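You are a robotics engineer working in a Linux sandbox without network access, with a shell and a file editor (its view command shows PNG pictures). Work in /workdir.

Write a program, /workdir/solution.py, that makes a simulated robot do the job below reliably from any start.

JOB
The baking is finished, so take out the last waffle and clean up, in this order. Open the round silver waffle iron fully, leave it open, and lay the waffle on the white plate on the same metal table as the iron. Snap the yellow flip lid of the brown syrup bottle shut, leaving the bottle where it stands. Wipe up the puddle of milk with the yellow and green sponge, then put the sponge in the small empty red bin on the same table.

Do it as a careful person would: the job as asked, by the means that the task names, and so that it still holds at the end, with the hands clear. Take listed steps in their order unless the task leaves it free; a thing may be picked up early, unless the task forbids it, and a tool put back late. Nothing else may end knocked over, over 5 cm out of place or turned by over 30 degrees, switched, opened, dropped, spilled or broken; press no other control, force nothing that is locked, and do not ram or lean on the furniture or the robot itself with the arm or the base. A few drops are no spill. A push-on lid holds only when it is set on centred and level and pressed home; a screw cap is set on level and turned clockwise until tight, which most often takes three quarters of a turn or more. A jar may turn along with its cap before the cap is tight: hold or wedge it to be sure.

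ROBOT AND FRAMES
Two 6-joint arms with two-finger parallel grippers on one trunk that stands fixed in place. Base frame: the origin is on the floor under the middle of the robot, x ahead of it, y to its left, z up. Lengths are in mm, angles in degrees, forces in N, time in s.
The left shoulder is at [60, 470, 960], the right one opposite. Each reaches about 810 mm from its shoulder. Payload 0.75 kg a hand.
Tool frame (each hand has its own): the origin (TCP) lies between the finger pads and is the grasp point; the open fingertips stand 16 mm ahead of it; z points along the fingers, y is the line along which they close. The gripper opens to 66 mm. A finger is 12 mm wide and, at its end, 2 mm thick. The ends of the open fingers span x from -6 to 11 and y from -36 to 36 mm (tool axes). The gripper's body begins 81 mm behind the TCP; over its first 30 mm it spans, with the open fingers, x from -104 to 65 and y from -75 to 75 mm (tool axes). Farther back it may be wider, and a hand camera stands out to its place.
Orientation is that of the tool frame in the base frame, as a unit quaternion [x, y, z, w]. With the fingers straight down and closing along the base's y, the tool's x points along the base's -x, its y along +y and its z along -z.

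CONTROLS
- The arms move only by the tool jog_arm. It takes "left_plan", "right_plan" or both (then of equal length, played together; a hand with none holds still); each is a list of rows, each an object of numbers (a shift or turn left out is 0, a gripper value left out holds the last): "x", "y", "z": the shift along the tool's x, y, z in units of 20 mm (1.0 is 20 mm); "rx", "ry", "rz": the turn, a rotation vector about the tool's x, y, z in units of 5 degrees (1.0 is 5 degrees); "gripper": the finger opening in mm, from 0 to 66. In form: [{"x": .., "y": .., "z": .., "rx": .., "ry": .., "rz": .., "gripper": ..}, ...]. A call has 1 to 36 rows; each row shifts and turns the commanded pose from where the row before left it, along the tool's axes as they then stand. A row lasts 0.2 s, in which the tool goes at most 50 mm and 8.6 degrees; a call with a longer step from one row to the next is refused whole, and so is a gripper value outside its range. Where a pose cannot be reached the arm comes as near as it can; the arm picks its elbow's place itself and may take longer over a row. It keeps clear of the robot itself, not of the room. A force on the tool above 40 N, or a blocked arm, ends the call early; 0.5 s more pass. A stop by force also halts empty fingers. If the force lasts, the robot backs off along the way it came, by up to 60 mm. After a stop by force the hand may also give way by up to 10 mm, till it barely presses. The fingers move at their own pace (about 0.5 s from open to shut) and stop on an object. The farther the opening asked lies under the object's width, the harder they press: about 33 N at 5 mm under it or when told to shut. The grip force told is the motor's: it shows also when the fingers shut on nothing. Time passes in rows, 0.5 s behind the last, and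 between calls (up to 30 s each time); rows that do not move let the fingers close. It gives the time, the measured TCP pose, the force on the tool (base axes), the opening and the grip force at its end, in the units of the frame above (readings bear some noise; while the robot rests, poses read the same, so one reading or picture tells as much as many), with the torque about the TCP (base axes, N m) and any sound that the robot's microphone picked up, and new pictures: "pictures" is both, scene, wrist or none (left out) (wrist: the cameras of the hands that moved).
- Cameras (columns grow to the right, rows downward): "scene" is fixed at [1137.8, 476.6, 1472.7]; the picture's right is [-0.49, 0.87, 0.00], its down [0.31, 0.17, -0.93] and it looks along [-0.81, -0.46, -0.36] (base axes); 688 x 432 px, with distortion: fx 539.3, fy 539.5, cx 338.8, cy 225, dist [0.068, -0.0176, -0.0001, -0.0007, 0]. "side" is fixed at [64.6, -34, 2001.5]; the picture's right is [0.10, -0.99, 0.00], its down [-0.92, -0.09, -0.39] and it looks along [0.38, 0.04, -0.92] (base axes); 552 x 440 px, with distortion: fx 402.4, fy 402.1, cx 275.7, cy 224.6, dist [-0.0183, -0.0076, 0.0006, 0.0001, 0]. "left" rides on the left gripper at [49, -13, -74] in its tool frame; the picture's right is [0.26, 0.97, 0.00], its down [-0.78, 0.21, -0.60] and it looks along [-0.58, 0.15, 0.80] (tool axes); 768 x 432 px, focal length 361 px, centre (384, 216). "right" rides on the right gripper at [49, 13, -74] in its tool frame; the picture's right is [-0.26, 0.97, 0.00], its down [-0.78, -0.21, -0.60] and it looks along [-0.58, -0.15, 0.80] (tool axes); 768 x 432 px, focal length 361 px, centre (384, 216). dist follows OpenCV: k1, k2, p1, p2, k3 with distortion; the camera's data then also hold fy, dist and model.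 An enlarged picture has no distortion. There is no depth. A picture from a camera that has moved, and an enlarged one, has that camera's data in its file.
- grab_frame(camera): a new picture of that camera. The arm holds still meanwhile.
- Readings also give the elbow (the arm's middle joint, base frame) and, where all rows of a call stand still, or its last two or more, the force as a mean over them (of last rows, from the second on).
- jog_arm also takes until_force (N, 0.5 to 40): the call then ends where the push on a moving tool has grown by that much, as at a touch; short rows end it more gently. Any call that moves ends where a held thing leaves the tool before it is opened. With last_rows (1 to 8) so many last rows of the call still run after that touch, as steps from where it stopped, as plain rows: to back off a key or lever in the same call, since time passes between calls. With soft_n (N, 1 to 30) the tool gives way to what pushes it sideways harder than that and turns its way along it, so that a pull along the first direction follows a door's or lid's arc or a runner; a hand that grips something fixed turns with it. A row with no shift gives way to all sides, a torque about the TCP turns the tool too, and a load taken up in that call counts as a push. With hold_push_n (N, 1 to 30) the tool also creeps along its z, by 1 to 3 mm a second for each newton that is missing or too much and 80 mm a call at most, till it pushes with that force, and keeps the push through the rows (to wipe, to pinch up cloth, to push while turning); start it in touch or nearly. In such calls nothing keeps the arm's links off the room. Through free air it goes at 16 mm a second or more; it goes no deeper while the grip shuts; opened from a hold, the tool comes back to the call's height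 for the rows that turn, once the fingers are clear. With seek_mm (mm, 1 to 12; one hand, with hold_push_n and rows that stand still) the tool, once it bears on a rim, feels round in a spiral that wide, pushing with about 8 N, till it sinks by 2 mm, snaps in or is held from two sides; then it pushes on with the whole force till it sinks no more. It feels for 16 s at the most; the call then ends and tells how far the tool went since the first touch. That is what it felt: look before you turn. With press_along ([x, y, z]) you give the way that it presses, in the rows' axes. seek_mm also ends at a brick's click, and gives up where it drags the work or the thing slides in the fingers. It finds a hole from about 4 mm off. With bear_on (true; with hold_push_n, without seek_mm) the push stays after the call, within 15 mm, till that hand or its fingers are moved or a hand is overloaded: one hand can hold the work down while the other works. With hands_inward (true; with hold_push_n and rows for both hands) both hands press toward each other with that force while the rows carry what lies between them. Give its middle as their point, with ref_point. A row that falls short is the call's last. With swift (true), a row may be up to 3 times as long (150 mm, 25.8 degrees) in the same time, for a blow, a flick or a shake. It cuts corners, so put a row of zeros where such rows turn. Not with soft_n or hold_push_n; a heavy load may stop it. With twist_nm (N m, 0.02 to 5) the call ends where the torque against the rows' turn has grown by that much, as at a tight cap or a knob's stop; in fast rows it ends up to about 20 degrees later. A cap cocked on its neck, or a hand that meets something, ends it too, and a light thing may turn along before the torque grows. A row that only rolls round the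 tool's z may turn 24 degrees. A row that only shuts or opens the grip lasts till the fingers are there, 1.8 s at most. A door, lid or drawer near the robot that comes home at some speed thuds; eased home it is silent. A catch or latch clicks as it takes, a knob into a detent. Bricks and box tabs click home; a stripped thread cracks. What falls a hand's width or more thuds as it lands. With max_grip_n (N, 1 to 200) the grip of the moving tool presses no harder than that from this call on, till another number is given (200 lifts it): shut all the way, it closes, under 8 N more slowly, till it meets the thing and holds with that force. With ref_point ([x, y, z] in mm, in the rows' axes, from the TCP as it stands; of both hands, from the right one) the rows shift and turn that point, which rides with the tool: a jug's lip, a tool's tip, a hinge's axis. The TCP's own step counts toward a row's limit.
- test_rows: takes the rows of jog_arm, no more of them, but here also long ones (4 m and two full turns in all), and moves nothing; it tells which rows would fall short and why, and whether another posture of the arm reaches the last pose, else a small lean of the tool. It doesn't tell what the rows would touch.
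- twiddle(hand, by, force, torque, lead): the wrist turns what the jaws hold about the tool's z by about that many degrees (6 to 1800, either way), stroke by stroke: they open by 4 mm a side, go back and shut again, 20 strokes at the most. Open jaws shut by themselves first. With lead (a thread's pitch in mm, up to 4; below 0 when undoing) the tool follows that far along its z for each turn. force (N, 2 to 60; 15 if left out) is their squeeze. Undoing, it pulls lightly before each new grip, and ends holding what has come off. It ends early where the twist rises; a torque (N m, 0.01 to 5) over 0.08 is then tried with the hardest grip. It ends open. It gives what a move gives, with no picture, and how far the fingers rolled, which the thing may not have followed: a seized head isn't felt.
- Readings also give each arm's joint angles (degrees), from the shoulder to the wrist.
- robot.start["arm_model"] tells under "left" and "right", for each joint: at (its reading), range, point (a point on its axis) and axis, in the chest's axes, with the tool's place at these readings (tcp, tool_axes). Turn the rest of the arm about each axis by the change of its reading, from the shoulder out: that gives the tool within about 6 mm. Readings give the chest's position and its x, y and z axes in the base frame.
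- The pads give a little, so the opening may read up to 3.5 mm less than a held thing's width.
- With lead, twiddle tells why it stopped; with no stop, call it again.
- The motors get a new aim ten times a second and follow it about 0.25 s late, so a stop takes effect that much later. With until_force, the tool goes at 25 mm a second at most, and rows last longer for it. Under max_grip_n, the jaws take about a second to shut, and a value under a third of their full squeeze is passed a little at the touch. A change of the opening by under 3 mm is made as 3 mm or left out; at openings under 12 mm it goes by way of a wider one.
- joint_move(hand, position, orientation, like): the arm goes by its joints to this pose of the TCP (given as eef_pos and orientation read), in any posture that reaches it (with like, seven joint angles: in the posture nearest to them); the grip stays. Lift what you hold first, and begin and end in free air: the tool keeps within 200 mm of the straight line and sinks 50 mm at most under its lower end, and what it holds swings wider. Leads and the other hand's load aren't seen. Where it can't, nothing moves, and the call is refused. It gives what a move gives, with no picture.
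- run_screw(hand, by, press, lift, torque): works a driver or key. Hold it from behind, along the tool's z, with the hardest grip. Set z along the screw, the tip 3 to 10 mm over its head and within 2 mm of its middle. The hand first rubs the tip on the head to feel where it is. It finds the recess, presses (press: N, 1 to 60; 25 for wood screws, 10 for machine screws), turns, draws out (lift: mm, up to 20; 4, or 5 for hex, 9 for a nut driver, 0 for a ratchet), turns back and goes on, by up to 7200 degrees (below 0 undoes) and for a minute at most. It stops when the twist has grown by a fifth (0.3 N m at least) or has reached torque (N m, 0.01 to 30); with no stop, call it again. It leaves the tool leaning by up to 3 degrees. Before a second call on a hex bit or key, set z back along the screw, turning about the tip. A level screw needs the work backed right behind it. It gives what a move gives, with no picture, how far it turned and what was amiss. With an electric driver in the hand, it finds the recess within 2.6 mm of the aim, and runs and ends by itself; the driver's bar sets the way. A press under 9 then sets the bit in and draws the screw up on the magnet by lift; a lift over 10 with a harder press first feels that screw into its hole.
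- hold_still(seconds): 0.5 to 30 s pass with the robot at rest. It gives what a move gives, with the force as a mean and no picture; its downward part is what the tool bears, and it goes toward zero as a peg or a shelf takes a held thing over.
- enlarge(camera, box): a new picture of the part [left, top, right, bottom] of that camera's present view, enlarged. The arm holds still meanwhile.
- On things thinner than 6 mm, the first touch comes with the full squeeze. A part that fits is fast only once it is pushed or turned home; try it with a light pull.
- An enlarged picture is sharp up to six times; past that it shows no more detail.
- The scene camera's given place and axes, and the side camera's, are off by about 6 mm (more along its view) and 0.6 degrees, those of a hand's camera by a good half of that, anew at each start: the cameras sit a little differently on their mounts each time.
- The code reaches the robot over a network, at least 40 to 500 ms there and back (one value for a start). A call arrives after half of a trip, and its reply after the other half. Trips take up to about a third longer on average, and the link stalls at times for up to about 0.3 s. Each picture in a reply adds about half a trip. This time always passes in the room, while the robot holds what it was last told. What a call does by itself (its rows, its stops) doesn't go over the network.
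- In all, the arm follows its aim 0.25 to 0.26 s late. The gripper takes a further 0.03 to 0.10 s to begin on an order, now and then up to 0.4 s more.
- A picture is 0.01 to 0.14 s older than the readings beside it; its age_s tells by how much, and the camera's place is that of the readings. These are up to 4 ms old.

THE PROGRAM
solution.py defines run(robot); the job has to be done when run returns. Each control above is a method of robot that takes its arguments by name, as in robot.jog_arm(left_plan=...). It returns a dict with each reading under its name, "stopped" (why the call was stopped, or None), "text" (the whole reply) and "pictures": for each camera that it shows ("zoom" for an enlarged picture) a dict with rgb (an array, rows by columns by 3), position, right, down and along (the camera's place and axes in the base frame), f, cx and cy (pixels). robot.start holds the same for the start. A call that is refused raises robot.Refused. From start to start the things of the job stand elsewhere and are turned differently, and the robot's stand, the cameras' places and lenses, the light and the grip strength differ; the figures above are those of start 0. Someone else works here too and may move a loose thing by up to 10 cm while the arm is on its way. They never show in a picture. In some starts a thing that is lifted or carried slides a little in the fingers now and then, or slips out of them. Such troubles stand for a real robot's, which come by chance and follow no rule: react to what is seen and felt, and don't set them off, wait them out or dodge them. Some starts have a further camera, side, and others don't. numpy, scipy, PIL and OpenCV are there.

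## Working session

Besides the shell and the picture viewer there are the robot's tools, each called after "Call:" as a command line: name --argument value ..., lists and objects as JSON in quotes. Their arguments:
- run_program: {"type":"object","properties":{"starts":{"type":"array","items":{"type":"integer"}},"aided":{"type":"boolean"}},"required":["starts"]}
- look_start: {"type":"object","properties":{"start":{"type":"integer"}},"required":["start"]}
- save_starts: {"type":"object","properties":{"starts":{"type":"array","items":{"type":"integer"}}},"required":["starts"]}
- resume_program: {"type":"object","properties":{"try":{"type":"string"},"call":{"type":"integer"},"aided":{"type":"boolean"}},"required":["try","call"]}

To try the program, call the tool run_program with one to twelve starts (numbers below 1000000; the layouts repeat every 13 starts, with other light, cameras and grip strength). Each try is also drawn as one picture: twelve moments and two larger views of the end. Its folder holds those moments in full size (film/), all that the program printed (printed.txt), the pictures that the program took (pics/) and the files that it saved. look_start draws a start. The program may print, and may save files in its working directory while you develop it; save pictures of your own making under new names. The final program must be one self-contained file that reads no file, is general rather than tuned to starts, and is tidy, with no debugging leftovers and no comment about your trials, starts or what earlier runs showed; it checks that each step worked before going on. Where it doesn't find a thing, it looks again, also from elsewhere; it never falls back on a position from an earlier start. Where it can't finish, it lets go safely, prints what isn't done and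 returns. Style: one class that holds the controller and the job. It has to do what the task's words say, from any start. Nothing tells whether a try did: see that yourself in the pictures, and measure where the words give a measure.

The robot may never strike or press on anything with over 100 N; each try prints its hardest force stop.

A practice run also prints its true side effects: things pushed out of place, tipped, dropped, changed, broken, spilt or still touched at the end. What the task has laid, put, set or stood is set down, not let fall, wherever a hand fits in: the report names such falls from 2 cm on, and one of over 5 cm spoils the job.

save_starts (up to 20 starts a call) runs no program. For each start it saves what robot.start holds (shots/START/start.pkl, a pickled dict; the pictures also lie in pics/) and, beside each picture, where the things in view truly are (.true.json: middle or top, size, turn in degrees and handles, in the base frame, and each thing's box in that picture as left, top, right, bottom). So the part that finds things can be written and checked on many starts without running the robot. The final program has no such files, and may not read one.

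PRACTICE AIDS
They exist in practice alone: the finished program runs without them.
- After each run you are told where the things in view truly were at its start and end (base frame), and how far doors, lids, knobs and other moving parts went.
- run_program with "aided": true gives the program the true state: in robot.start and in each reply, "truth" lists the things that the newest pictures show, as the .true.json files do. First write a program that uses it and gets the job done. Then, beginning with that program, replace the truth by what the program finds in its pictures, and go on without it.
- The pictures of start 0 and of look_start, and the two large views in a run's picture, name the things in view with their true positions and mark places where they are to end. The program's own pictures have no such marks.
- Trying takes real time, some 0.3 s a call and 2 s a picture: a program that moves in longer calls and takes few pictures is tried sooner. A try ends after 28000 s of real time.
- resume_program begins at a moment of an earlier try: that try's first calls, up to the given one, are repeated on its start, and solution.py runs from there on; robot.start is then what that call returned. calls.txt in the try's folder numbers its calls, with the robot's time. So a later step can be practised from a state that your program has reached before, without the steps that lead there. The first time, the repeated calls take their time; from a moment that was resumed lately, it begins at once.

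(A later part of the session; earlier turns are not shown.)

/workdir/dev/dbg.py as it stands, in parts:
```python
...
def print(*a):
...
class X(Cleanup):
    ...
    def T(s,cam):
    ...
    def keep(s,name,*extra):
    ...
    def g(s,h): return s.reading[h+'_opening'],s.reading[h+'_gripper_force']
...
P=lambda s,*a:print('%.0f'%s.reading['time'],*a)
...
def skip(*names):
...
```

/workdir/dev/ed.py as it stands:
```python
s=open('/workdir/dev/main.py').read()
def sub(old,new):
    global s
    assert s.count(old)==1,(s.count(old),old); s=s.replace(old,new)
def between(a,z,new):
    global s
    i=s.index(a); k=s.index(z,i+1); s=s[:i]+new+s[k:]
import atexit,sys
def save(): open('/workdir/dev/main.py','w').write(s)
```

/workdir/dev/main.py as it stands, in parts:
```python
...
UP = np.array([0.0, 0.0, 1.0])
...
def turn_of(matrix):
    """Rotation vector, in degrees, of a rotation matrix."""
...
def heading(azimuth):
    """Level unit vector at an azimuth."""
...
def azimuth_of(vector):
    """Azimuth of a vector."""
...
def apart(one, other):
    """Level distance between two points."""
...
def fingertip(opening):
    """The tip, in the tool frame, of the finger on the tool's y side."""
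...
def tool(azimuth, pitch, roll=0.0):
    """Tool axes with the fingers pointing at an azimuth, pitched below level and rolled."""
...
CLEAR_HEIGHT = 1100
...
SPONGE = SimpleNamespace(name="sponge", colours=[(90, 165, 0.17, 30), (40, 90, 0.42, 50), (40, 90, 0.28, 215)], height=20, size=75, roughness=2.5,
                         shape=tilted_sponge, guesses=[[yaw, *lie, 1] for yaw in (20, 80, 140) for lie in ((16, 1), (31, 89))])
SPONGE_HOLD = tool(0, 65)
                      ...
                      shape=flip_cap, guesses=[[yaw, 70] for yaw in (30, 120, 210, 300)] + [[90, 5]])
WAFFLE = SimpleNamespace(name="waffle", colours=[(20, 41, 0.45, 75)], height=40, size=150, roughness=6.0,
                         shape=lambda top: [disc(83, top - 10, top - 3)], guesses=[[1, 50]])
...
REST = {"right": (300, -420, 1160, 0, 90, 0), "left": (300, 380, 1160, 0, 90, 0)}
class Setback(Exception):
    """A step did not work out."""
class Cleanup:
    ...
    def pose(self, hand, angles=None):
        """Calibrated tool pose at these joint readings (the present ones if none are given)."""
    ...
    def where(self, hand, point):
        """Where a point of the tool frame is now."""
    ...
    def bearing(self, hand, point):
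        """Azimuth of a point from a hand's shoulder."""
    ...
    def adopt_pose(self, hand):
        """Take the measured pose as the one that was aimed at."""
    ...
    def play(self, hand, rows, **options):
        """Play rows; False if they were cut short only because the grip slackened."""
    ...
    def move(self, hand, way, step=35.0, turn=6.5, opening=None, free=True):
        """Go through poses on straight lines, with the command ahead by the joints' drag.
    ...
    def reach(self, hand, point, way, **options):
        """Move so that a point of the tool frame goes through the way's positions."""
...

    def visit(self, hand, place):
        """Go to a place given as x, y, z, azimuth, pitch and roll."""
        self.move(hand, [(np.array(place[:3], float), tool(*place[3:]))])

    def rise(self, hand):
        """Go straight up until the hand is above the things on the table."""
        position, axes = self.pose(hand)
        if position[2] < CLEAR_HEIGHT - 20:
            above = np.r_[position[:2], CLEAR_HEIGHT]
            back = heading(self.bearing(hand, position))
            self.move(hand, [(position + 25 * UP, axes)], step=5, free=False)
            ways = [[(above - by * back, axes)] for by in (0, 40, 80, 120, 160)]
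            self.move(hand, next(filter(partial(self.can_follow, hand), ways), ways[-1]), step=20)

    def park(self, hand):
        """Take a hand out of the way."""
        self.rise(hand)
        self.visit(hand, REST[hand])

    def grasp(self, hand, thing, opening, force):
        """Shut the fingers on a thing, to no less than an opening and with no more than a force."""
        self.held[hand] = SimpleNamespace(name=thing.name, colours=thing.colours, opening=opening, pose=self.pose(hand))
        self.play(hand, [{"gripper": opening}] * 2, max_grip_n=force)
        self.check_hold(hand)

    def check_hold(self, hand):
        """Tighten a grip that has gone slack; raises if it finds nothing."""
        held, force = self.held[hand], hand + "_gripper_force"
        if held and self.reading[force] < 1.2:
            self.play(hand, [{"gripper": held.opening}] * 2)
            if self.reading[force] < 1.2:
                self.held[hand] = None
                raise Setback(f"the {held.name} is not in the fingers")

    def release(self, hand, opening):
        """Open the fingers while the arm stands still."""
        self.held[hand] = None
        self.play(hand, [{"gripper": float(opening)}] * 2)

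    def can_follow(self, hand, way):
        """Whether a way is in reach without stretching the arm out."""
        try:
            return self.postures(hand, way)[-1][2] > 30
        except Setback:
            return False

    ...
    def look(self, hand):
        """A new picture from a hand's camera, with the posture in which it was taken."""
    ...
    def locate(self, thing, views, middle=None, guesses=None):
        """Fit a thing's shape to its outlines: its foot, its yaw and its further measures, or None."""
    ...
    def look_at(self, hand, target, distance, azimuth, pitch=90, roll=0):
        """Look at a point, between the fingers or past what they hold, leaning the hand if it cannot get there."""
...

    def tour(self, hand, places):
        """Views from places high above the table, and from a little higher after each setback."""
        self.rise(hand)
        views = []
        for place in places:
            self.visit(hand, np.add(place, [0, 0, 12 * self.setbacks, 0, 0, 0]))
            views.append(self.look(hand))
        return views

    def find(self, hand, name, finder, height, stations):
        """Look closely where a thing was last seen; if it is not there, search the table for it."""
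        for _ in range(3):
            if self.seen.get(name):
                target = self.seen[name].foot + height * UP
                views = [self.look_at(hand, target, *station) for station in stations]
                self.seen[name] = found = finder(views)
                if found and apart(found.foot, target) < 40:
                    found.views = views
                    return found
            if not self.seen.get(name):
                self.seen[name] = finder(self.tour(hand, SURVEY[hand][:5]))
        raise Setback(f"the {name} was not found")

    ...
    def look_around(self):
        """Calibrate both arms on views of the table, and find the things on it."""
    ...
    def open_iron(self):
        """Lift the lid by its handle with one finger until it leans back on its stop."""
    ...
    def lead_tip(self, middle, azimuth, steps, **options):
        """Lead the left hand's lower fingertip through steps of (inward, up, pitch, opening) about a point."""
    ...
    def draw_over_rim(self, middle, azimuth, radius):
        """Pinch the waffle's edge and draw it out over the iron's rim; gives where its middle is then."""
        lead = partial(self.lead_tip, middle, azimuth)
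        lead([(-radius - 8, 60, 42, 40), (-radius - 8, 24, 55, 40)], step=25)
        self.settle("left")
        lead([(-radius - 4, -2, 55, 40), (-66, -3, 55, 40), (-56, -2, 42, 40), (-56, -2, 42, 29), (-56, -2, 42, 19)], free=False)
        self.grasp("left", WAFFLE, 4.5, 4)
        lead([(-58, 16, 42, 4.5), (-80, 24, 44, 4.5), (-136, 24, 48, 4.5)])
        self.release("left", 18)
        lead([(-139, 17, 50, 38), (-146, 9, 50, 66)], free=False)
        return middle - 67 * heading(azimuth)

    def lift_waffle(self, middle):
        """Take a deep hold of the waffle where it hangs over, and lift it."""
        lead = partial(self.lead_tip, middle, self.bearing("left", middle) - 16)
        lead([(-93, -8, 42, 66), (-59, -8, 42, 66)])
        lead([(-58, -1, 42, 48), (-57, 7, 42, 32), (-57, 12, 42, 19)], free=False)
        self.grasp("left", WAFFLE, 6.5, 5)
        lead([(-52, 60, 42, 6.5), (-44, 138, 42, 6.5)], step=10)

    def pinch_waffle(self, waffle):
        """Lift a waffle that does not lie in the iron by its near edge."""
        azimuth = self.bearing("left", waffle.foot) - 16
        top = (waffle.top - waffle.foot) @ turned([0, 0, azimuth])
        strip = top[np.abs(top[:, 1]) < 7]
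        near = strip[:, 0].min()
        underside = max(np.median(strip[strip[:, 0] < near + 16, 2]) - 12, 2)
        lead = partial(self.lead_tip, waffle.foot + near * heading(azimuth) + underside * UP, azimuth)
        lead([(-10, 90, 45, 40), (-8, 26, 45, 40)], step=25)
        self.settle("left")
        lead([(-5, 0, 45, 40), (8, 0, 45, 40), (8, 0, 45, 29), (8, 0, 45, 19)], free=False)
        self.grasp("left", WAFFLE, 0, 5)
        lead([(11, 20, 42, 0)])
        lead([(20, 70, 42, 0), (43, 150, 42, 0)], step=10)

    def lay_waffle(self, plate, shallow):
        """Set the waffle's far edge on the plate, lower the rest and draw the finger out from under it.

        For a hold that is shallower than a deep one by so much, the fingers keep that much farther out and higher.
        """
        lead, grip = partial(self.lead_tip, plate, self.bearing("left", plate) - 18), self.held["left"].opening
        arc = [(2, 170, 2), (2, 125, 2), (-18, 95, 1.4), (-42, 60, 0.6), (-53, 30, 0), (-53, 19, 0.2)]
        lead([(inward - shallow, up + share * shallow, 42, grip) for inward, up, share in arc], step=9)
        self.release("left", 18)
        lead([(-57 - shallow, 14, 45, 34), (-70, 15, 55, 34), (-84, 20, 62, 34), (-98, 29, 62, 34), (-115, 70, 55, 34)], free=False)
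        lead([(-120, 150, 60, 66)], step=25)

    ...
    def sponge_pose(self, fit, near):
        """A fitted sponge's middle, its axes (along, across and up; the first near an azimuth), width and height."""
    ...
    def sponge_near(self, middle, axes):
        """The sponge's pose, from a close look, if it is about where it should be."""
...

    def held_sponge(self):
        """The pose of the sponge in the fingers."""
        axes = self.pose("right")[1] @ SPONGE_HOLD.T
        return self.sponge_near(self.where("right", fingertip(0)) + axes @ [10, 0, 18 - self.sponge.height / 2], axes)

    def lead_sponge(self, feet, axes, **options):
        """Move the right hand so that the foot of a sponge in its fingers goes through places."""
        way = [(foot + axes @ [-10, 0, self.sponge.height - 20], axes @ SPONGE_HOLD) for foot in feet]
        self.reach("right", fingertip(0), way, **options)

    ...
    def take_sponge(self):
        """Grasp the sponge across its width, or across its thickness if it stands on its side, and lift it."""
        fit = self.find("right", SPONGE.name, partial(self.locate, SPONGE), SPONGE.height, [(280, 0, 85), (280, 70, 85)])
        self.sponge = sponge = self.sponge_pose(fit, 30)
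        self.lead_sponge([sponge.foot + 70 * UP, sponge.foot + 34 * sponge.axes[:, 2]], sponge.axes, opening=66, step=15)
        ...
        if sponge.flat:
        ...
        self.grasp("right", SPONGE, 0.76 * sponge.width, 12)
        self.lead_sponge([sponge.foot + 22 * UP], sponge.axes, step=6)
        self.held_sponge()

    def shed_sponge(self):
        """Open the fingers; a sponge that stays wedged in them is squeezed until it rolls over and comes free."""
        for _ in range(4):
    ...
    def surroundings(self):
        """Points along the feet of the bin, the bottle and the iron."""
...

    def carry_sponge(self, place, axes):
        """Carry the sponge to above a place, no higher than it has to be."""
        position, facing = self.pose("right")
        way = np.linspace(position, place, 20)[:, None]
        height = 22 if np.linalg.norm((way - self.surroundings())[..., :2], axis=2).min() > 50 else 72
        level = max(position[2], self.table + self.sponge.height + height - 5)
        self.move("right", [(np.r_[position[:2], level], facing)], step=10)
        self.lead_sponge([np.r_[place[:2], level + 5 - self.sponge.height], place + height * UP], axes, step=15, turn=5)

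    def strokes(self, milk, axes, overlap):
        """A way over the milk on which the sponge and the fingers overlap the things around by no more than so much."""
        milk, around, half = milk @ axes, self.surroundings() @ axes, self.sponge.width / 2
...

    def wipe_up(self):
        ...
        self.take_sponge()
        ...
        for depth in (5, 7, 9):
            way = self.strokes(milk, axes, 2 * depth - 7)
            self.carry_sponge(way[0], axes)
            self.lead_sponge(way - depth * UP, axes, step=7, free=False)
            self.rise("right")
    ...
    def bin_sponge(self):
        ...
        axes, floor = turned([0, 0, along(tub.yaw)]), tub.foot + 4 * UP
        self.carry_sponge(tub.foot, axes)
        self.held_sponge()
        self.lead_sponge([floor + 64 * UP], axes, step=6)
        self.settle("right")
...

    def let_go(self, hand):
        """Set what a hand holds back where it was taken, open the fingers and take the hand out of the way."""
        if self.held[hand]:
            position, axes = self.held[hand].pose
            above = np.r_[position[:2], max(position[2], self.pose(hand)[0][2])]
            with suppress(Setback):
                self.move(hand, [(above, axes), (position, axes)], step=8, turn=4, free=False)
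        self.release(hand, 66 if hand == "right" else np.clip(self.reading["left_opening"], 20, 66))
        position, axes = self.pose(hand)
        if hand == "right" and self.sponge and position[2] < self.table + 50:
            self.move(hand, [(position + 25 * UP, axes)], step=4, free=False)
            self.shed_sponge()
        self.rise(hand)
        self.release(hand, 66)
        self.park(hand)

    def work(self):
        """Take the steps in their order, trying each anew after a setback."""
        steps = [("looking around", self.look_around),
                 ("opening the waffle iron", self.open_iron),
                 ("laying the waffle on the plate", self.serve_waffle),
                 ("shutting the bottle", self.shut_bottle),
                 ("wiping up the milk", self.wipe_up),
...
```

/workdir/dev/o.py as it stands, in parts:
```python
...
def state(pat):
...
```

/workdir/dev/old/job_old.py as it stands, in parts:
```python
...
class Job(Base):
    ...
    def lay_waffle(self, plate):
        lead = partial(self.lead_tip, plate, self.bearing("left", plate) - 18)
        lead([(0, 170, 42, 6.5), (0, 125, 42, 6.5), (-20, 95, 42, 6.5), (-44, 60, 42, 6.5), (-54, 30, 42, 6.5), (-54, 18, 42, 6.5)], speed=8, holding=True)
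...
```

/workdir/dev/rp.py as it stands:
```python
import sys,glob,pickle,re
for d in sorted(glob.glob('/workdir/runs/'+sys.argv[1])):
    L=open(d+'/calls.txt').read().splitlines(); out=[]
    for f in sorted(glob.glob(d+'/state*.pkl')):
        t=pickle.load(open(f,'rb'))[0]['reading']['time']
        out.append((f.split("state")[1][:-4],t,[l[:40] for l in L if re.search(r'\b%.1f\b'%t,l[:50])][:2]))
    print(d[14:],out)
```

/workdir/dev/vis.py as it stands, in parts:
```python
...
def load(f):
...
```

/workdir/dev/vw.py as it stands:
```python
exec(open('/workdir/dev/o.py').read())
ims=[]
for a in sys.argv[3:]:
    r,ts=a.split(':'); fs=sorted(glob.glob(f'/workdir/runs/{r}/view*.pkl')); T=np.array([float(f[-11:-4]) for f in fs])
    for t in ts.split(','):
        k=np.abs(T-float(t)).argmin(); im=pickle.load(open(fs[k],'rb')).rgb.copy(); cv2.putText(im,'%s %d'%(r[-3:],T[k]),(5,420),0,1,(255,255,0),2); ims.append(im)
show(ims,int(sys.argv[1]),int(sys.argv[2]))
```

```bash
cd /workdir; grep -A3 "grasp waffle" runs/045_start111/log.txt runs/044_start104/log.txt -h | cut -c1-60 | grep -v "^--\|plate" | tr '\n' ';' | cut -c1-1500; echo; python3 dev/rp.py '048_start131' | tr ')' '\n' | grep "'[AISL]" | cut -c1-80; python3 dev/rp.py '048_start132' | tr ')' '\n' | grep "'[AISL]" | cut -c1-80; python3 dev/rp.py '048_start127' | tr ')' '\n' | cut -c1-80; python3 dev/vw.py 3 430 '048*127:160,213,215'
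```

```text
  grasp waffle 11.2 2.9;W -58 16 r -60 z 15 7.4 4.8;W -80 24 r -82 z 23 7.0 3.5;W -136 24 r -137 z 25 7.0 3.3;  grasp waffle 8.3 6.3;W -52 60 r -53 z 61 8.3 6.1;W -44 138 r -45 z 138 8.0 5.5;  grasp waffle 6.1 6.6;W 11 20 r 8 z 18 5.8 4.9;W 20 70 r 16 z 68 5.4 3.8;W 43 150 r 40 z 143 5.1 3.0;  grasp waffle 5.8 6.4;W 11 20 r 7 z 18 5.4 6.1;W 20 70 r 16 z 68 5.4 4.9;W 43 150 r 39 z 143 5.1 4.2;  grasp waffle 7.4 4.6;W 11 20 r 6 z 17 7.0 2.8;W 20 70 r 15 z 68 4.8 6.7;W 43 150 r 39 z 142 4.5 7.2;  grasp waffle 7.7 3.8;W 11 20 r 5 z 16 4.8 7.1;W 20 70 r 15 z 65 4.8 6.1;W 43 150 r 38 z 141 4.5 6.2;  grasp waffle 6.3 7.4;W 11 20 r 9 z 18 5.5 4.9 [400.0, 63.0, 876.0] 887.0 [485.0, ;W 20 70 r 18 z 67 5.2 3.3 [399.0, 63.0, 892.0] 937.0 [485.0,;W 43 150 r 42 z 148 3.3 6.8 [398.0, 68.0, 945.0] 1018.0 [485;  grasp waffle 5.5 6.7;W 11 20 r 9 z 17 5.5 6.2 [414.0, 148.0, 869.0] 892.0 [485.0,;W 20 70 r 19 z 69 5.2 5.6 [415.0, 147.0, 896.0] 944.0 [485.0;W 43 150 r 41 z 147 5.2 5.5 [414.0, 151.0, 951.0] 1023.0 [48;

048_start131 [('A80', 80.7, ['71 80.7 s jog_arm']
, ('I117', 117.6, ['93 117.6 s hold_still']
, ('L255', 255.8, ['187 255.8 s jog_arm']
, ('S283', 283.3, ['208 283.3 s hold_still']
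048_start132 [('A89', 89.5, ['71 89.5 s jog_arm']
, ('I124', 124.4, ['88 124.4 s hold_still']
, ('L259', 259.1, ['170 259.1 s jog_arm']
, ('S287', 287.6, ['190 287.6 s hold_still']
048_start127 [('A103', 103.8, ['71 103.8 s jog_arm']
, ('I147', 147.3, ['93 147.3 s hold_still']
, ('W155', 155.4, ['99 155.4 s hold_still']
, ('W216', 216.2, ['134 216.2 s hold_still']
]
```

View /workdir/view/a.png

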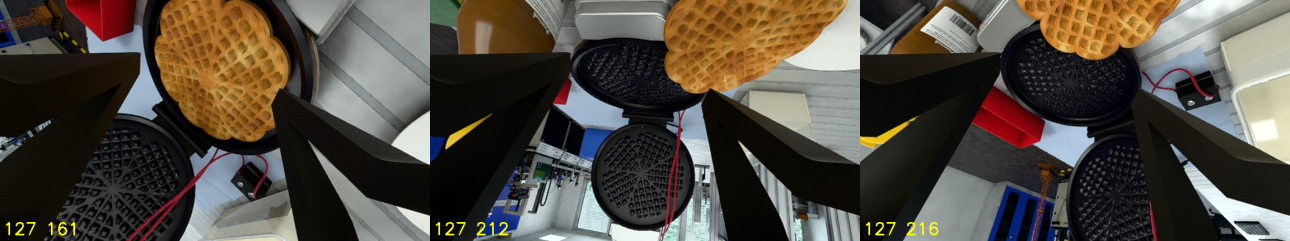

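```bash
cd /workdir; cat > /tmp/p.py <<'E'
exec(open('/workdir/dev/ed.py').read())
between('    def rise(','    def release(','''    def rise(self, hand):
        """Go up until the hand is above the things on the table, drawing it in as far as the arm needs."""
        position, axes = self.pose(hand)
        outward = heading(self.bearing(hand, position))
        if position[2] < CLEAR_HEIGHT - 25:
            for height, step, bend in ((position[2] + 25, 5, 20), (CLEAR_HEIGHT, 20, 30)):
                ways = [[(np.r_[position[:2], height] - by * outward, axes)] for by in range(0, 200, 20)]
                way = next((way for way in ways if self.can_follow(hand, way, bend)), ways[-1])
                self.move(hand, way, step=step, free=False)

    def park(self, hand):
        """Take a hand out of the way, by its joints if no straight line leads there."""
        self.rise(hand)
        if not self.visit(hand, REST[hand]):
            start = self.robot.start
            self.reading.update(self.robot.joint_move(hand=hand, position=start[hand + "_eef_pos"],
                                                      orientation=start[hand + "_orientation"],
                                                      like=start[hand + "_joint angles"]))
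            self.adopt_pose(hand)

    def grasp(self, hand, thing, opening, force):
        """Shut the fingers on a thing, to no less than an opening and with no more than a force."""
        self.held[hand] = SimpleNamespace(name=thing.name, colours=thing.colours, opening=opening, pose=self.pose(hand))
        self.play(hand, [{"gripper": opening}] * 2, max_grip_n=force)
        for _ in range(5):
            before = self.reading[hand + "_opening"]
            self.reading.update(self.robot.hold_still(seconds=0.5))
            if self.reading[hand + "_opening"] > before - 0.6:
                break

    def check_hold(self, hand):
        """Tighten a grip that has gone slack; raises if it finds nothing."""
        held, force = self.held[hand], hand + "_gripper_force"
        if held and self.reading[force] < 1.2:
            self.play(hand, [{"gripper": held.opening}] * 2)
        if held and (self.reading[force] < 1.2 or self.reading[hand + "_opening"] < 1.5):
            self.held[hand] = None
            raise Setback(f"the {held.name} is not in the fingers")

''')
between('    def visit(','    def rise(','''    def visit(self, hand, place):
        """Go to a place given as x, y, z, azimuth, pitch and roll; False if it is out of reach."""
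        way = [(np.array(place[:3], float), tool(*place[3:]))]
        reachable = self.can_follow(hand, way, bend=0)
        if reachable:
            self.move(hand, way)
        return reachable

''')
sub('''    def can_follow(self, hand, way):
        """Whether a way is in reach without stretching the arm out."""''','''    def can_follow(self, hand, way, bend=30):
        """Whether a way is in reach and ends with the elbow bent by so much."""''')
sub('[-1][2] > 30','[-1][2] > bend')
between('    def tour(','    def find(','''    def tour(self, hand, places):
        """Views from places high above the table, which shift and turn after each setback."""
        self.rise(hand)
        change = self.setbacks * np.array([10, 0, 3, 5 * (-1) ** self.setbacks, 0, 0])
        return [self.look(hand) for place in places if self.visit(hand, place + change)]

''')
# waffle grip
sub('''        self.grasp("left", WAFFLE, 4.5, 4)
        lead([(-58, 16, 42, 4.5), (-80, 24, 44, 4.5), (-136, 24, 48, 4.5)])''','''        self.grasp("left", WAFFLE, 0, WAFFLE.grip)
        lead([(-58, 16, 42, 0), (-80, 24, 44, 0), (-136, 24, 48, 0)])''')
sub('self.grasp("left", WAFFLE, 6.5, 5)','self.grasp("left", WAFFLE, 0, WAFFLE.grip)')
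sub('self.grasp("left", WAFFLE, 0, 5)','self.grasp("left", WAFFLE, 0, WAFFLE.grip)')
sub('(-52, 60, 42, 6.5), (-44, 138, 42, 6.5)','(-52, 60, 42, 0), (-44, 138, 42, 0)')
sub('''        lead, grip = partial(self.lead_tip, plate, self.bearing("left", plate) - 18), self.held["left"].opening''','''        lead = partial(self.lead_tip, plate, self.bearing("left", plate) - 18)''')
sub('42, grip) for','42, 0) for')
sub('roughness=6.0,','roughness=6.0, grip=4.5,')
# sponge
sub('''        self.lead_sponge([sponge.foot + 22 * UP], sponge.axes, step=6)
        self.held_sponge()
''','''        self.lead_sponge([sponge.foot + 22 * UP], sponge.axes, step=6)
        held = self.sponge_near(sponge.middle + 18 * UP, sponge.axes)
        if abs(turn_of(sponge.axes.T @ held.axes)[0]) > 9 + 4 * self.setbacks:
            raise Setback("the sponge sits askew in the fingers")
''')
between('    def held_sponge','    def lead_sponge','')
sub('''        self.carry_sponge(tub.foot, axes)
        self.held_sponge()
''','''        self.carry_sponge(tub.foot, axes)
''')
between('    def carry_sponge','    def strokes','''    def carry_sponge(self, place, axes):
        """Carry the sponge to above a place: low if the way is free, else above the bin's rim."""
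        position, facing = self.pose("right")
        way = np.linspace(position, place, 20)[:, None]
        free = np.linalg.norm((way - self.surroundings())[..., :2], axis=2).min() > 50
        height = 22 if free and position[2] < self.table + 100 else 90
        level = np.r_[position[:2], self.table + self.sponge.height + height - 5]
        self.move("right", [(level, facing)])
        self.lead_sponge([place + height * UP], axes)

''')
sub('''            self.lead_sponge(way - depth * UP, axes, step=7, free=False)''','''            self.lead_sponge([way[0] + 20 * UP], axes, step=10)
            self.lead_sponge(way - depth * UP, axes, step=7, free=False)''')
sub('2 * depth - 7','self.OV + 2 * (depth - 5)')
between('    def let_go','    def work','''    def let_go(self, hand):
        """Set what a hand holds back where it was taken, free the fingers and take the hand out of the way."""
        if self.held[hand]:
            (here, facing), (there, axes) = self.pose(hand), self.held[hand].pose
            height = there[2] + min(10 + 2 * apart(here, there), 100)
            with suppress(Setback):
                self.move(hand, [(np.r_[here[:2], max(here[2], height)], facing), (np.r_[there[:2], height], axes),
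                                 (there, axes)], step=8, turn=4, free=False)
        self.release(hand, 66 if hand == "right" else 40)
        position, axes = self.pose(hand)
        if hand == "right" and self.sponge and position[2] < self.table + 50:
            self.move(hand, [(position + 25 * UP, axes)], step=4, free=False)
            self.shed_sponge()
        if hand == "left" and position[2] < CLEAR_HEIGHT - 120:
            with suppress(Setback):
                self.lead_tip(self.where(hand, fingertip(40)), azimuth_of(axes[:, 2]),
                              [(-16, 1, 58, 40), (-28, 16, 65, 40), (-45, 45, 65, 40)], free=False)
        self.rise(hand)
        self.release(hand, 66)
        self.park(hand)

''')
save()
E
python3 /tmp/p.py; sed -i 's/    W=0$/    W=0; OV=-5/' dev/dbg.py
cat > dev/e14.py <<'E'
def run(robot):
    s=X(robot); s.look_around(); s.open_iron()
    old=X.lead_tip; n=[0]
    def lt(s,m,az,st,**k):
        if st[0][:2]==(-58,16) and n[0]<2:
            n[0]+=1; old(s,m,az,st[:1],**k); s.reading.update(robot.hold_still(seconds=2)); P(s,'hold',*s.g('left')); s.check_hold('left'); raise Setback('test')
        old(s,m,az,st,**k)
    X.lead_tip=lt
    skip('look_around','open_iron','shut_bottle'); s.work()
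    c=s.iron.foot+[-95,-185,0]
    s.keep('Z',[s.look_at('right',c,230,a,90) for a in (70,20)]); s.park('right')
E
dev/mk e14
```

```text
(no output)
```

Call:
run_program --starts '[124,125,127,131,132]' --aided true

```text
start 124: the program ran to its end; ended at 584 s after 357 calls; force stops 0; side effects: none; picture: runs/049_start124/film.png
truly, at the start (base frame, mm): waffle iron lid middle [480.0, -100.0, 925.0], turned to -0.0 degrees (shut 0.0, open 100.0); side plate middle [395.0, 70.0, 860.0], turned -90.0 degrees; maple flavour bottle flip lid middle [340.0, -164.0, 1037.0], turned to 70.0 degrees (shut 0.0, open 150.0); sponge middle [354.0, -355.0, 866.0]; red bin top [505.0, -310.0, 854.0], turned -90.0 degrees; maple flavour bottle middle [340.0, -180.0, 933.0], turned 0.0 degrees; small bin middle [505.0, -310.0, 878.0], turned -90.0 degrees
truly, at the end (base frame, mm): waffle iron lid middle [646.0, -98.0, 1027.0], turned to 100.0 degrees (shut 0.0, open 100.0); waffle middle [388.0, 72.0, 866.0]; side plate middle [394.0, 72.0, 860.0], turned -90.0 degrees; maple flavour bottle flip lid middle [340.0, -164.0, 1037.0], turned to 70.0 degrees (shut 0.0, open 150.0); sponge middle [499.0, -308.0, 871.0]; red bin top [507.0, -309.0, 854.0], turned -91.0 degrees; maple flavour bottle middle [340.0, -180.0, 933.0], turned 0.0 degrees; small bin middle [507.0, -309.0, 878.0], turned -91.0 degrees
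truly, parts that move: waffle iron lid turns from 0 (shut) to 100 (open) degrees: -0 at the start, -0 to 100 on the way, 100 at the end; maple flavour bottle flip lid turns from 0 (shut) to 150 (open) degrees: 70 at the start, 70 to 70 on the way, 70 at the end; browning dial turns from 0 (shut) to 240 (open) degrees: 0 at the start, 0 to 0 on the way, 0 at the end
Setback in laying the waffle on the plate: test
Setback in laying the waffle on the plate: test
Setback in wiping up the milk: the sponge is not where it should be

start 125: the program ran to its end; ended at 647 s after 497 calls; force stops 0; side effects: syrup tipped; syrup on the floor; sponge on the floor; syrup was pushed out of place; sponge was dropped, not set down; sponge was laid on the spill, not wiped over it; picture: runs/049_start125/film.png
truly, at the start (base frame, mm): waffle iron lid middle [480.0, -100.0, 925.0], turned to -0.0 degrees (shut 0.0, open 100.0); side plate middle [385.0, 133.0, 860.0], turned -84.0 degrees; maple flavour bottle flip lid middle [340.0, -164.0, 1037.0], turned to 70.0 degrees (shut 0.0, open 150.0); sponge middle [370.0, -360.0, 866.0]; red bin top [505.0, -310.0, 854.0], turned -90.0 degrees; maple flavour bottle middle [340.0, -180.0, 933.0], turned 0.0 degrees; small bin middle [505.0, -310.0, 878.0], turned -90.0 degrees
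truly, at the end (base frame, mm): waffle iron lid middle [645.0, -97.0, 1027.0], turned to 100.0 degrees (shut 0.0, open 100.0); waffle middle [384.0, 133.0, 866.0]; side plate middle [385.0, 134.0, 860.0], turned -83.0 degrees; maple flavour bottle flip lid middle [279.0, 65.0, 33.0], turned to 0.0 degrees (shut 0.0, open 150.0); sponge middle [214.0, -508.0, 16.0]; red bin top [505.0, -310.0, 854.0], turned -90.0 degrees; small bin middle [505.0, -310.0, 878.0], turned -90.0 degrees
truly, parts that move: waffle iron lid turns from 0 (shut) to 100 (open) degrees: -0 at the start, -0 to 100 on the way, 100 at the end; maple flavour bottle flip lid turns from 0 (shut) to 150 (open) degrees: 70 at the start, 0 to 79.2 on the way, 0 at the end; browning dial turns from 0 (shut) to 240 (open) degrees: 0 at the start, 0 to 0 on the way, 0 at the end
Setback in laying the waffle on the plate: the waffle is not in the fingers
Setback in laying the waffle on the plate: test
Setback in wiping up the milk: the sponge is not where it should be
Setback in wiping up the milk: the sponge was not found
Setback in wiping up the milk: the sponge was not found
Setback in wiping up the milk: the sponge was not found
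Setback in wiping up the milk: the sponge was not found
Not done: wiping up the milk, putting the sponge in the bin

start 127: the program ran to its end; ended at 554 s after 311 calls; force stops 0; side effects: none; picture: runs/049_start127/film.png
truly, at the start (base frame, mm): waffle iron lid middle [480.0, -150.0, 925.0], turned to -0.0 degrees (shut 0.0, open 100.0); side plate middle [374.0, 98.0, 860.0], turned 3.0 degrees; maple flavour bottle flip lid middle [340.0, -214.0, 1037.0], turned to 70.0 degrees (shut 0.0, open 150.0); sponge middle [360.0, -397.0, 866.0]; red bin top [505.0, -360.0, 854.0], turned -90.0 degrees; maple flavour bottle middle [340.0, -230.0, 933.0], turned 0.0 degrees; small bin middle [505.0, -360.0, 878.0], turned -90.0 degrees; browning dial middle [490.0, -150.0, 954.0], turned to 0.0 degrees (shut 0.0, open 240.0); skewer fork middle [632.0, 624.0, 871.0], turned -91.0 degrees
truly, at the end (base frame, mm): waffle iron lid middle [644.0, -147.0, 1027.0], turned to 100.0 degrees (shut 0.0, open 100.0); waffle middle [369.0, 109.0, 866.0]; side plate middle [373.0, 99.0, 860.0], turned 3.0 degrees; maple flavour bottle flip lid middle [340.0, -214.0, 1037.0], turned to 70.0 degrees (shut 0.0, open 150.0); sponge middle [492.0, -360.0, 870.0]; red bin top [505.0, -360.0, 854.0], turned -90.0 degrees; maple flavour bottle middle [340.0, -230.0, 933.0], turned 0.0 degrees; small bin middle [505.0, -360.0, 878.0], turned -90.0 degrees; waffle iron middle [482.0, -147.0, 876.0], turned -90.0 degrees
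truly, parts that move: waffle iron lid turns from 0 (shut) to 100 (open) degrees: -0 at the start, -0 to 100 on the way, 100 at the end; maple flavour bottle flip lid turns from 0 (shut) to 150 (open) degrees: 70 at the start, 70 to 70 on the way, 70 at the end; browning dial turns from 0 (shut) to 240 (open) degrees: 0 at the start, 0 to 0 on the way, 0 at the end
Setback in laying the waffle on the plate: the waffle is not in the fingers
Setback in laying the waffle on the plate: test

start 131: the program ran to its end; ended at 460 s after 312 calls; force stops 0; side effects: none; picture: runs/049_start131/film.png
truly, at the start (base frame, mm): waffle iron lid middle [480.0, -100.0, 925.0], turned to -0.0 degrees (shut 0.0, open 100.0); side plate middle [419.0, 186.0, 860.0], turned 0.0 degrees; maple flavour bottle flip lid middle [340.0, -164.0, 1037.0], turned to 70.0 degrees (shut 0.0, open 150.0); sponge middle [351.0, -355.0, 866.0]; red bin top [497.0, -321.0, 854.0], turned -166.0 degrees; maple flavour bottle middle [340.0, -180.0, 933.0], turned 0.0 degrees; small bin middle [497.0, -321.0, 878.0], turned -166.0 degrees
truly, at the end (base frame, mm): waffle iron lid middle [646.0, -97.0, 1028.0], turned to 100.0 degrees (shut 0.0, open 100.0); waffle middle [415.0, 190.0, 866.0]; side plate middle [418.0, 187.0, 860.0], turned 0.0 degrees; maple flavour bottle flip lid middle [340.0, -164.0, 1037.0], turned to 70.0 degrees (shut 0.0, open 150.0); sponge middle [485.0, -319.0, 870.0]; red bin top [490.0, -321.0, 854.0], turned -166.0 degrees; maple flavour bottle middle [340.0, -180.0, 933.0], turned 0.0 degrees; small bin middle [490.0, -321.0, 878.0], turned -166.0 degrees
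truly, parts that move: waffle iron lid turns from 0 (shut) to 100 (open) degrees: -0 at the start, -0 to 100 on the way, 100 at the end; maple flavour bottle flip lid turns from 0 (shut) to 150 (open) degrees: 70 at the start, 70 to 70 on the way, 70 at the end; browning dial turns from 0 (shut) to 240 (open) degrees: 0 at the start, 0 to 0 on the way, 0 at the end
Setback in laying the waffle on the plate: test
Setback in laying the waffle on the plate: test

start 132: the program ran to its end; ended at 502 s after 317 calls; force stops 0; side effects: none; picture: runs/049_start132/film.png
truly, at the start (base frame, mm): waffle iron lid middle [480.0, -100.0, 925.0], turned to -0.0 degrees (shut 0.0, open 100.0); side plate middle [392.0, 193.0, 860.0], turned 168.0 degrees; maple flavour bottle flip lid middle [340.0, -164.0, 1037.0], turned to 70.0 degrees (shut 0.0, open 150.0); sponge middle [355.0, -348.0, 866.0]; red bin top [505.0, -310.0, 854.0], turned -90.0 degrees; maple flavour bottle middle [340.0, -180.0, 933.0], turned 0.0 degrees; small bin middle [505.0, -310.0, 878.0], turned -90.0 degrees
truly, at the end (base frame, mm): waffle iron lid middle [645.0, -97.0, 1027.0], turned to 100.0 degrees (shut 0.0, open 100.0); waffle middle [386.0, 196.0, 866.0]; side plate middle [392.0, 194.0, 860.0], turned 168.0 degrees; maple flavour bottle flip lid middle [340.0, -164.0, 1037.0], turned to 70.0 degrees (shut 0.0, open 150.0); sponge middle [497.0, -309.0, 871.0]; red bin top [505.0, -310.0, 854.0], turned -90.0 degrees; maple flavour bottle middle [340.0, -180.0, 933.0], turned 0.0 degrees; small bin middle [505.0, -310.0, 878.0], turned -90.0 degrees
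truly, parts that move: waffle iron lid turns from 0 (shut) to 100 (open) degrees: -0 at the start, -0 to 100 on the way, 100 at the end; maple flavour bottle flip lid turns from 0 (shut) to 150 (open) degrees: 70 at the start, 70 to 70 on the way, 70 at the end; browning dial turns from 0 (shut) to 240 (open) degrees: 0 at the start, 0 to 0 on the way, 0 at the end
Setback in laying the waffle on the plate: test
Setback in laying the waffle on the plate: test
```

```bash
cd /workdir; for r in 125 124; do awk '/ bin /{n++} n>1' runs/049_start$r/log.txt | cut -c1-110 | tr -s ' ' | head -19; echo; done; for r in 124 125 127 131 132; do grep "grasp\|left-stop\|hold\|Setb\| 0[].]* \[" runs/049_start$r/log.txt | grep -v "TB\|off" | awk '{if($2=="W") printf "%s/%s ",$(NF-1),$NF; else if($1=="Setback") printf "SB| "; else printf "%s:%s/%s ",$2,$3,$4}'; echo; done
```

```text
324 bin [ 507.4 -310.2 851.3] 1 []
331 sponge [ 372.1 -362. 851.3] 1 [16.8 3. -1.1]
335 S [ 371.8 -362.9 886.1] [ 359.3 -365. 899.7] 65.9 0.0 
336 sponge [ 370.9 -361.9 851.3] 1 [18.4 -0.4 1.6]
336 off [-1.2 0.2 1.6] [-3.4 2.7 -0.6]
343 sponge [ 372.2 -356.7 851.3] -2 [18. -0.5 1.5]
343 off [ 1.4 -2.9 -0.3] [-0.1 -0.2 -2.8]
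345 S [ 371.8 -356.9 853.3] [ 362.8 -356.9 867.4] 65.9 0.1 
346 sponge [ 371.9 -358.9 851.3] -3 [21.6 14.5 -1.9]
346 off [-0.3 -2.2 3.6] [15.1 -3.4 -0.1]
350 grasp 48.4 4.1
352 left-stop 47.6 1.7 
354 S [ 371.8 -356.9 875.3] [ 362.1 -356.8 886.3] 47.6 1.5 
355 sponge [ 371.8 -362.5 851.3] -3 [30. 35.7 1.3]
Setback in wiping up the milk: the sponge is not where it should be
 TB ['work', 'wipe_up', 'take_sponge', 'sponge_near']
370 left-stop 21.4 5.6 
380 left-stop 22.2 4.7 
384 left-stop 22.2 4.7 

361 bin [ 507.4 -305.7 851. ] 1 []
370 sponge [ 357.9 -353.7 851. ] 151 [17. -1.2 0.4]
375 S [ 357.6 -354. 886. ] [ 348.1 -348.8 899.2] 66.0 0.0 
376 sponge [ 357. -353.2 851. ] -29 [17.9 -1.1 1.2]
376 off [-1. 0.1 0.9] [-2.2 1.6 -0.2]
384 sponge [ 361.9 -348.4 851. ] -31 [17.5 -0.9 1.3]
384 off [ 1.9 -1.4 -0.2] [ 0.3 0.2 -2.5]
386 S [ 361.4 -348.4 852.5] [ 354. -342.5 867.1] 66.0 0.0 
387 sponge [ 361.6 -350. 851. ] -33 [21.5 13.8 -1.8]
387 off [ 0.5 -1.6 4. ] [14.6 -3.3 -1.7]
391 left-stop 47.2 4.5 
392 grasp 47.2 4.1
394 S [ 361.4 -348.4 874.5] [ 352. -343.1 885. ] 46.8 3.0 
395 sponge [ 361.6 -351.3 851. ] -32 [31. 31. -1.]
Setback in wiping up the milk: the sponge is not where it should be
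 TB ['work', 'wipe_up', 'take_sponge', 'sponge_near']
422 bin [ 507.6 -305.7 851. ] 1 []
430 sponge [ 358.3 -346.7 851. ] 148 [17.9 0.4 -0.3]
435 S [ 358.4 -346.6 886.9] [ 349.4 -341.8 897.7] 65.6 0.0 

grasp:8.6/4.0 8.4/3.3 hold:8.4/2.3 SB| grasp:9.6/3.1 6.8/5.9 hold:6.4/5.5 SB| grasp:7.6/4.4 7.4/4.1 grasp:10.0/3.3 6.2/5.9 6.2/5.5 left-stop:47.2/4.5 grasp:47.2/4.1 SB| grasp:47.6/4.9 left-stop:47.6/4.4 left-stop:47.6/4.8 bin:[/511.3 
grasp:7.8/2.5 SB| grasp:9.0/3.8 6.2/6.5 hold:5.9/6.4 SB| grasp:6.2/6.0 5.9/5.5 grasp:8.6/5.0 8.2/4.4 8.2/4.3 grasp:48.4/4.1 left-stop:47.6/1.7 SB| left-stop:21.4/5.6 left-stop:22.2/4.7 left-stop:22.2/4.7 SB| SB| SB| SB| 
bin:[/503.4 grasp:8.6/2.5 SB| grasp:8.8/3.5 8.6/2.9 hold:8.6/3.3 SB| grasp:7.3/5.8 7.0/5.4 grasp:9.9/3.1 6.2/11.1 6.2/5.8 bin:[/503.1 grasp:48.8/3.7 bin:[/502.3 
grasp:9.1/3.1 1.5/33.5 hold:4.6/6.3 SB| grasp:9.1/3.0 6.5/6.1 hold:6.1/5.6 SB| grasp:6.1/6.0 6.1/6.1 grasp:6.8/5.8 6.5/5.2 6.5/5.5 grasp:47.9/4.0 
bin:[/503.5 grasp:8.6/3.6 4.0/11.2 hold:4.2/6.3 SB| grasp:8.8/3.7 8.6/3.3 hold:8.6/2.9 SB| grasp:6.7/5.7 6.5/5.1 grasp:10.1/3.5 6.3/5.6 6.3/5.7 bin:[/505.1 grasp:48.5/4.5 bin:[/506.6 
```

```bash
cd /workdir; awk '/ bin /{n++} n>1' runs/049_start125/log.txt | cut -c1-110 | tr -s ' ' | sed -n 17,30p; python3 dev/vw.py 4 330 '049*125:343,346,355,412' '049*124:384,387' '049*132:1,1' >/dev/null;  grep off runs/049_start132/log.txt | cut -c1-60; ls runs/049_start125/view004[0-4]* | cut -c25-; T=$(grep off runs/049_start132/log.txt | awk 'NR==2{a=$1} NR==3{print a","$1}'); python3 dev/vw.py 4 330 '049*125:343,346,355,412' '049*124:384,387' "049*132:$T"
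```

```text
370 left-stop 21.4 5.6 
380 left-stop 22.2 4.7 
384 left-stop 22.2 4.7 
394 bin [ 507.2 -310.5 851.3] 181 []
400 sponge [378.4 85.2 851.3] 87 [74.4 6.7 0.9]
407 sponge None
426 sponge None
442 sponge None
Setback in wiping up the milk: the sponge was not found
 TB ['work', 'wipe_up', 'take_sponge', 'find']
454 bin [ 507. -310.5 851.3] 1 []
470 sponge None
486 sponge None
503 sponge None
362 off [-0.4 -0.3  0.4] [-2.4  1.9 -0.6]
371 off [ 1.1 -2.3 -0.2] [-0.2  0.2 -2.3]
374 off [-0.5  0.8 -0.9] [ 0.3 -0.2 -1.2]
381 off [ 4.6  0.2 -1.7] [ 1.8 -4.2  0.1]
400.4.pkl
402.3.pkl
406.8.pkl
414.3.pkl
417.5.pkl
420.8.pkl
423.4.pkl
426.1.pkl
430.6.pkl
433.7.pkl
437.0.pkl
439.6.pkl
442.3.pkl
```

View /workdir/view/a.png

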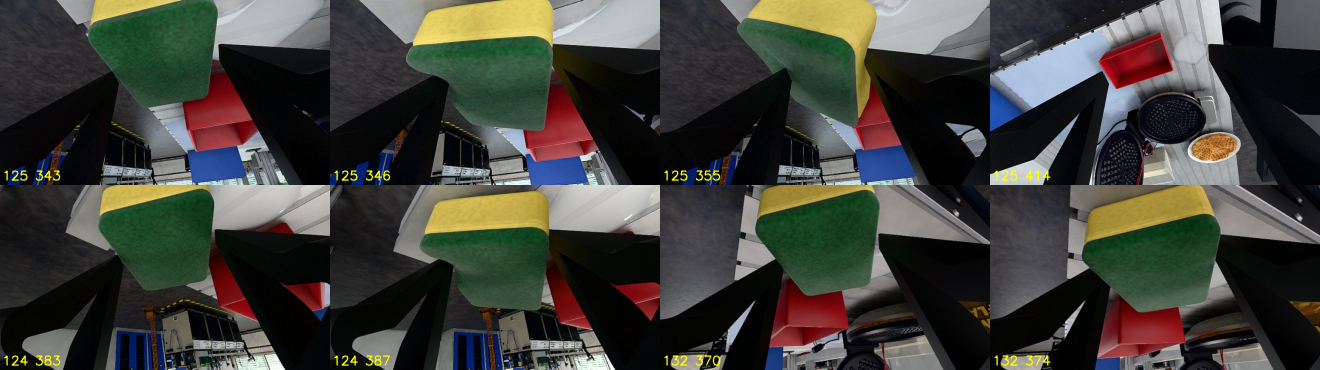

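```bash
cd /workdir; cat > dev/strad.py <<'E'
exec(open('/workdir/dev/o.py').read())
import re
for d in sorted(sum([glob.glob('/workdir/runs/'+p) for p in sys.argv[1:]],[])):
    s=state(d[14:]+'/state*')[0]; s.sponge=SimpleNamespace(flat=True); out=[]
    for f in sorted(glob.glob(d+'/view*.pkl')):
        if float(f[-11:-4])<70: continue
        v=pickle.load(open(f,'rb'))
        if v.hand!='right' or v.hidden is None: continue
        p,ax=s.pose('right',v.angles); tip=p+ax@fingertip(0)
        if tip[2]>s.table+40 or (v.hidden!=s.fingers['right']).any(): continue
        A=ax@SPONGE_HOLD.T; yaw=azimuth_of(A[:,0]); m=np.r_[(tip+10*A[:,0])[:2],s.table+16]
        fit=s.locate(SPONGE,[v],m,[[yaw,16,1,1]])
        if not fit: continue
        sp=s.sponge_pose(fit,yaw); t=(tip-sp.middle)@sp.axes; r=turn_of(sp.axes.T@A)
        out.append('y%+.1f z%+.1f roll%+.0f yaw%+.0f'%(t[1],t[2]-16,r[0],r[2]))
    for k in range(0,len(out),2): print(d[14:],' -> '.join(out[k:k+2]),s.error['right'][6:9] if k==0 else '')
E
python3 dev/strad.py '046*' '047*' '048*' '049*'
```

```text
046_start106 y+0.8 z-3.7 roll+0 yaw+4 -> y+0.3 z-20.0 roll-1 yaw+1 [-2.7 -0.8  0.3]
046_start106 y+1.2 z-2.5 roll+0 yaw+4 -> y+0.4 z-19.5 roll-1 yaw+2 
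046_start106 y+0.9 z-3.3 roll-0 yaw+6 -> y+1.3 z-20.7 roll-5 yaw+4 
046_start106 y+1.1 z-2.5 roll-0 yaw+5 -> y+1.0 z-21.1 roll-6 yaw+3 
046_start106 y+1.2 z-3.4 roll+0 yaw+3 -> y+0.4 z-19.9 roll-1 yaw+1 
046_start111 y+1.2 z-2.6 roll-1 yaw+4 -> y-0.2 z-19.7 roll-0 yaw+2 [ 5.8 -2.1 -1.5]
046_start112 y+1.0 z-2.7 roll-0 yaw+3 -> y-0.4 z-20.4 roll-0 yaw+0 [3.3 3.4 1.5]
046_start113 y+0.9 z-0.7 roll+0 yaw+1 -> y-0.8 z-18.0 roll-1 yaw-1 [-4.5 -4.5  0.7]
046_start113 y+0.9 z-4.0 roll+0 yaw+2 -> y-0.3 z-21.8 roll-1 yaw+0 
046_start113 y+0.7 z-5.8 roll-0 yaw+2 -> y-0.8 z-21.4 roll-0 yaw-0 
046_start113 y+0.8 z-4.5 roll-1 yaw+3 -> y-0.5 z-22.4 roll-0 yaw+0 
046_start113 y+0.9 z-4.7 roll-0 yaw+2 -> y-0.9 z-21.5 roll-0 yaw-1 
046_start114 y-1.2 z-4.0 roll+0 yaw-4 -> y+0.3 z-19.9 roll-0 yaw-0 [ 4.3  3.5 -8. ]
047_start115 y+1.2 z-0.2 roll-1 yaw+2 -> y-0.4 z-18.0 roll-1 yaw+2 [-1.   2.8  3.2]
047_start116 y+0.5 z-2.7 roll-0 yaw+1 -> y+0.2 z-20.8 roll-0 yaw+0 [-2.3 -1.4 -1.9]
047_start117 y+0.9 z-4.4 roll-0 yaw+4 -> y-0.0 z-20.0 roll-1 yaw+1 [ 1.  -0.3  5.4]
047_start118 y-1.3 z-0.5 roll-1 yaw-3 -> y-0.6 z-16.9 roll-1 yaw-1 [-6.  -0.5  2.7]
047_start119 y+0.9 z-3.5 roll-1 yaw+4 -> y+0.3 z-20.7 roll-1 yaw+1 [-4.7 -5.6  5. ]
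047_start120 y+1.0 z-2.9 roll-0 yaw+4 -> y-0.0 z-20.6 roll-0 yaw+0 [-0.4 -4.  -2.4]
048_start121 y+0.9 z-2.5 roll-0 yaw+4 -> y+1.4 z-17.4 roll-2 yaw+3 [-5.4 -1.4  3. ]
048_start122 y+0.2 z-2.5 roll-0 yaw+2 -> y-0.1 z-18.8 roll-0 yaw-0 [ 1.5 -0.5 -0.4]
048_start123 y+0.9 z-0.8 roll-0 yaw+1 -> y-0.7 z-18.5 roll+0 yaw-1 [-4.6 -0.1  9.2]
048_start124 y+0.8 z-1.6 roll+0 yaw+5 -> y+1.5 z-17.8 roll-4 yaw+4 [-0.  -1.7 -5.3]
048_start125 y-0.7 z-3.1 roll+0 yaw-1 -> y-0.6 z-17.9 roll-0 yaw-0 [-2.3 -0.9  2.7]
048_start126 y+0.7 z-1.7 roll-0 yaw+2 -> y-0.9 z-19.6 roll-1 yaw-2 [-1.8 -0.2 -0. ]
048_start128 y+1.1 z-2.9 roll-0 yaw+5 -> y+0.6 z-22.0 roll-6 yaw+4 [-0.2  0.4 -3.2]
048_start129 y+1.2 z-1.9 roll-1 yaw+3 -> y-0.1 z-20.2 roll-0 yaw+0 [ 0.3 -3.6  2.3]
048_start130 y+1.0 z-3.6 roll-0 yaw+4 -> y-0.5 z-21.6 roll-0 yaw-0 [ 4.3  1.9 -1.4]
048_start131 y-1.3 z-2.4 roll+0 yaw-3 -> y+0.1 z-19.3 roll-2 yaw-0 [-4.6 -1.9  8.3]
048_start131 y-1.1 z-3.4 roll-0 yaw-3 -> y-0.5 z-20.6 roll-1 yaw-3 
048_start131 y-1.2 z-4.3 roll+0 yaw-4 -> y-1.1 z-18.7 roll-3 yaw-2 
048_start131 y-1.2 z-4.6 roll-0 yaw-3 -> y-0.0 z-21.4 roll-1 yaw-1 
048_start131 y-1.0 z-4.2 roll+0 yaw-3 -> y+0.1 z-19.7 roll-0 yaw-2 
048_start132 y+0.8 z-5.1 roll-0 yaw+4 -> y+0.4 z-20.9 roll+1 yaw+1 [ 1.6 -2.4 -0.1]
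049_start124 y+1.2 z-1.4 roll-0 yaw+3 -> y-0.0 z-22.3 roll-15 yaw+2 [ 0.3 -1.7 -6.1]
049_start124 y+0.6 z-4.8 roll-1 yaw+6 -> y+0.3 z-20.4 roll+0 yaw+1 
049_start125 y+1.7 z-0.4 roll-0 yaw+3 -> y+0.1 z-21.8 roll-15 yaw+1 [-2.2 -1.2  2.2]
049_start127 y-1.8 z-2.1 roll-1 yaw-6 -> y-1.2 z-17.6 roll-0 yaw-1 [ 1.7 -1.7 -6. ]
049_start131 y-1.4 z-1.2 roll-0 yaw-4 -> y-0.2 z-18.5 roll-3 yaw-1 [-4.4 -2.   8.2]
049_start132 y+1.0 z-2.2 roll-0 yaw+3 -> y+0.3 z-18.4 roll-0 yaw+1 [ 1.7 -2.3 -0.3]
```

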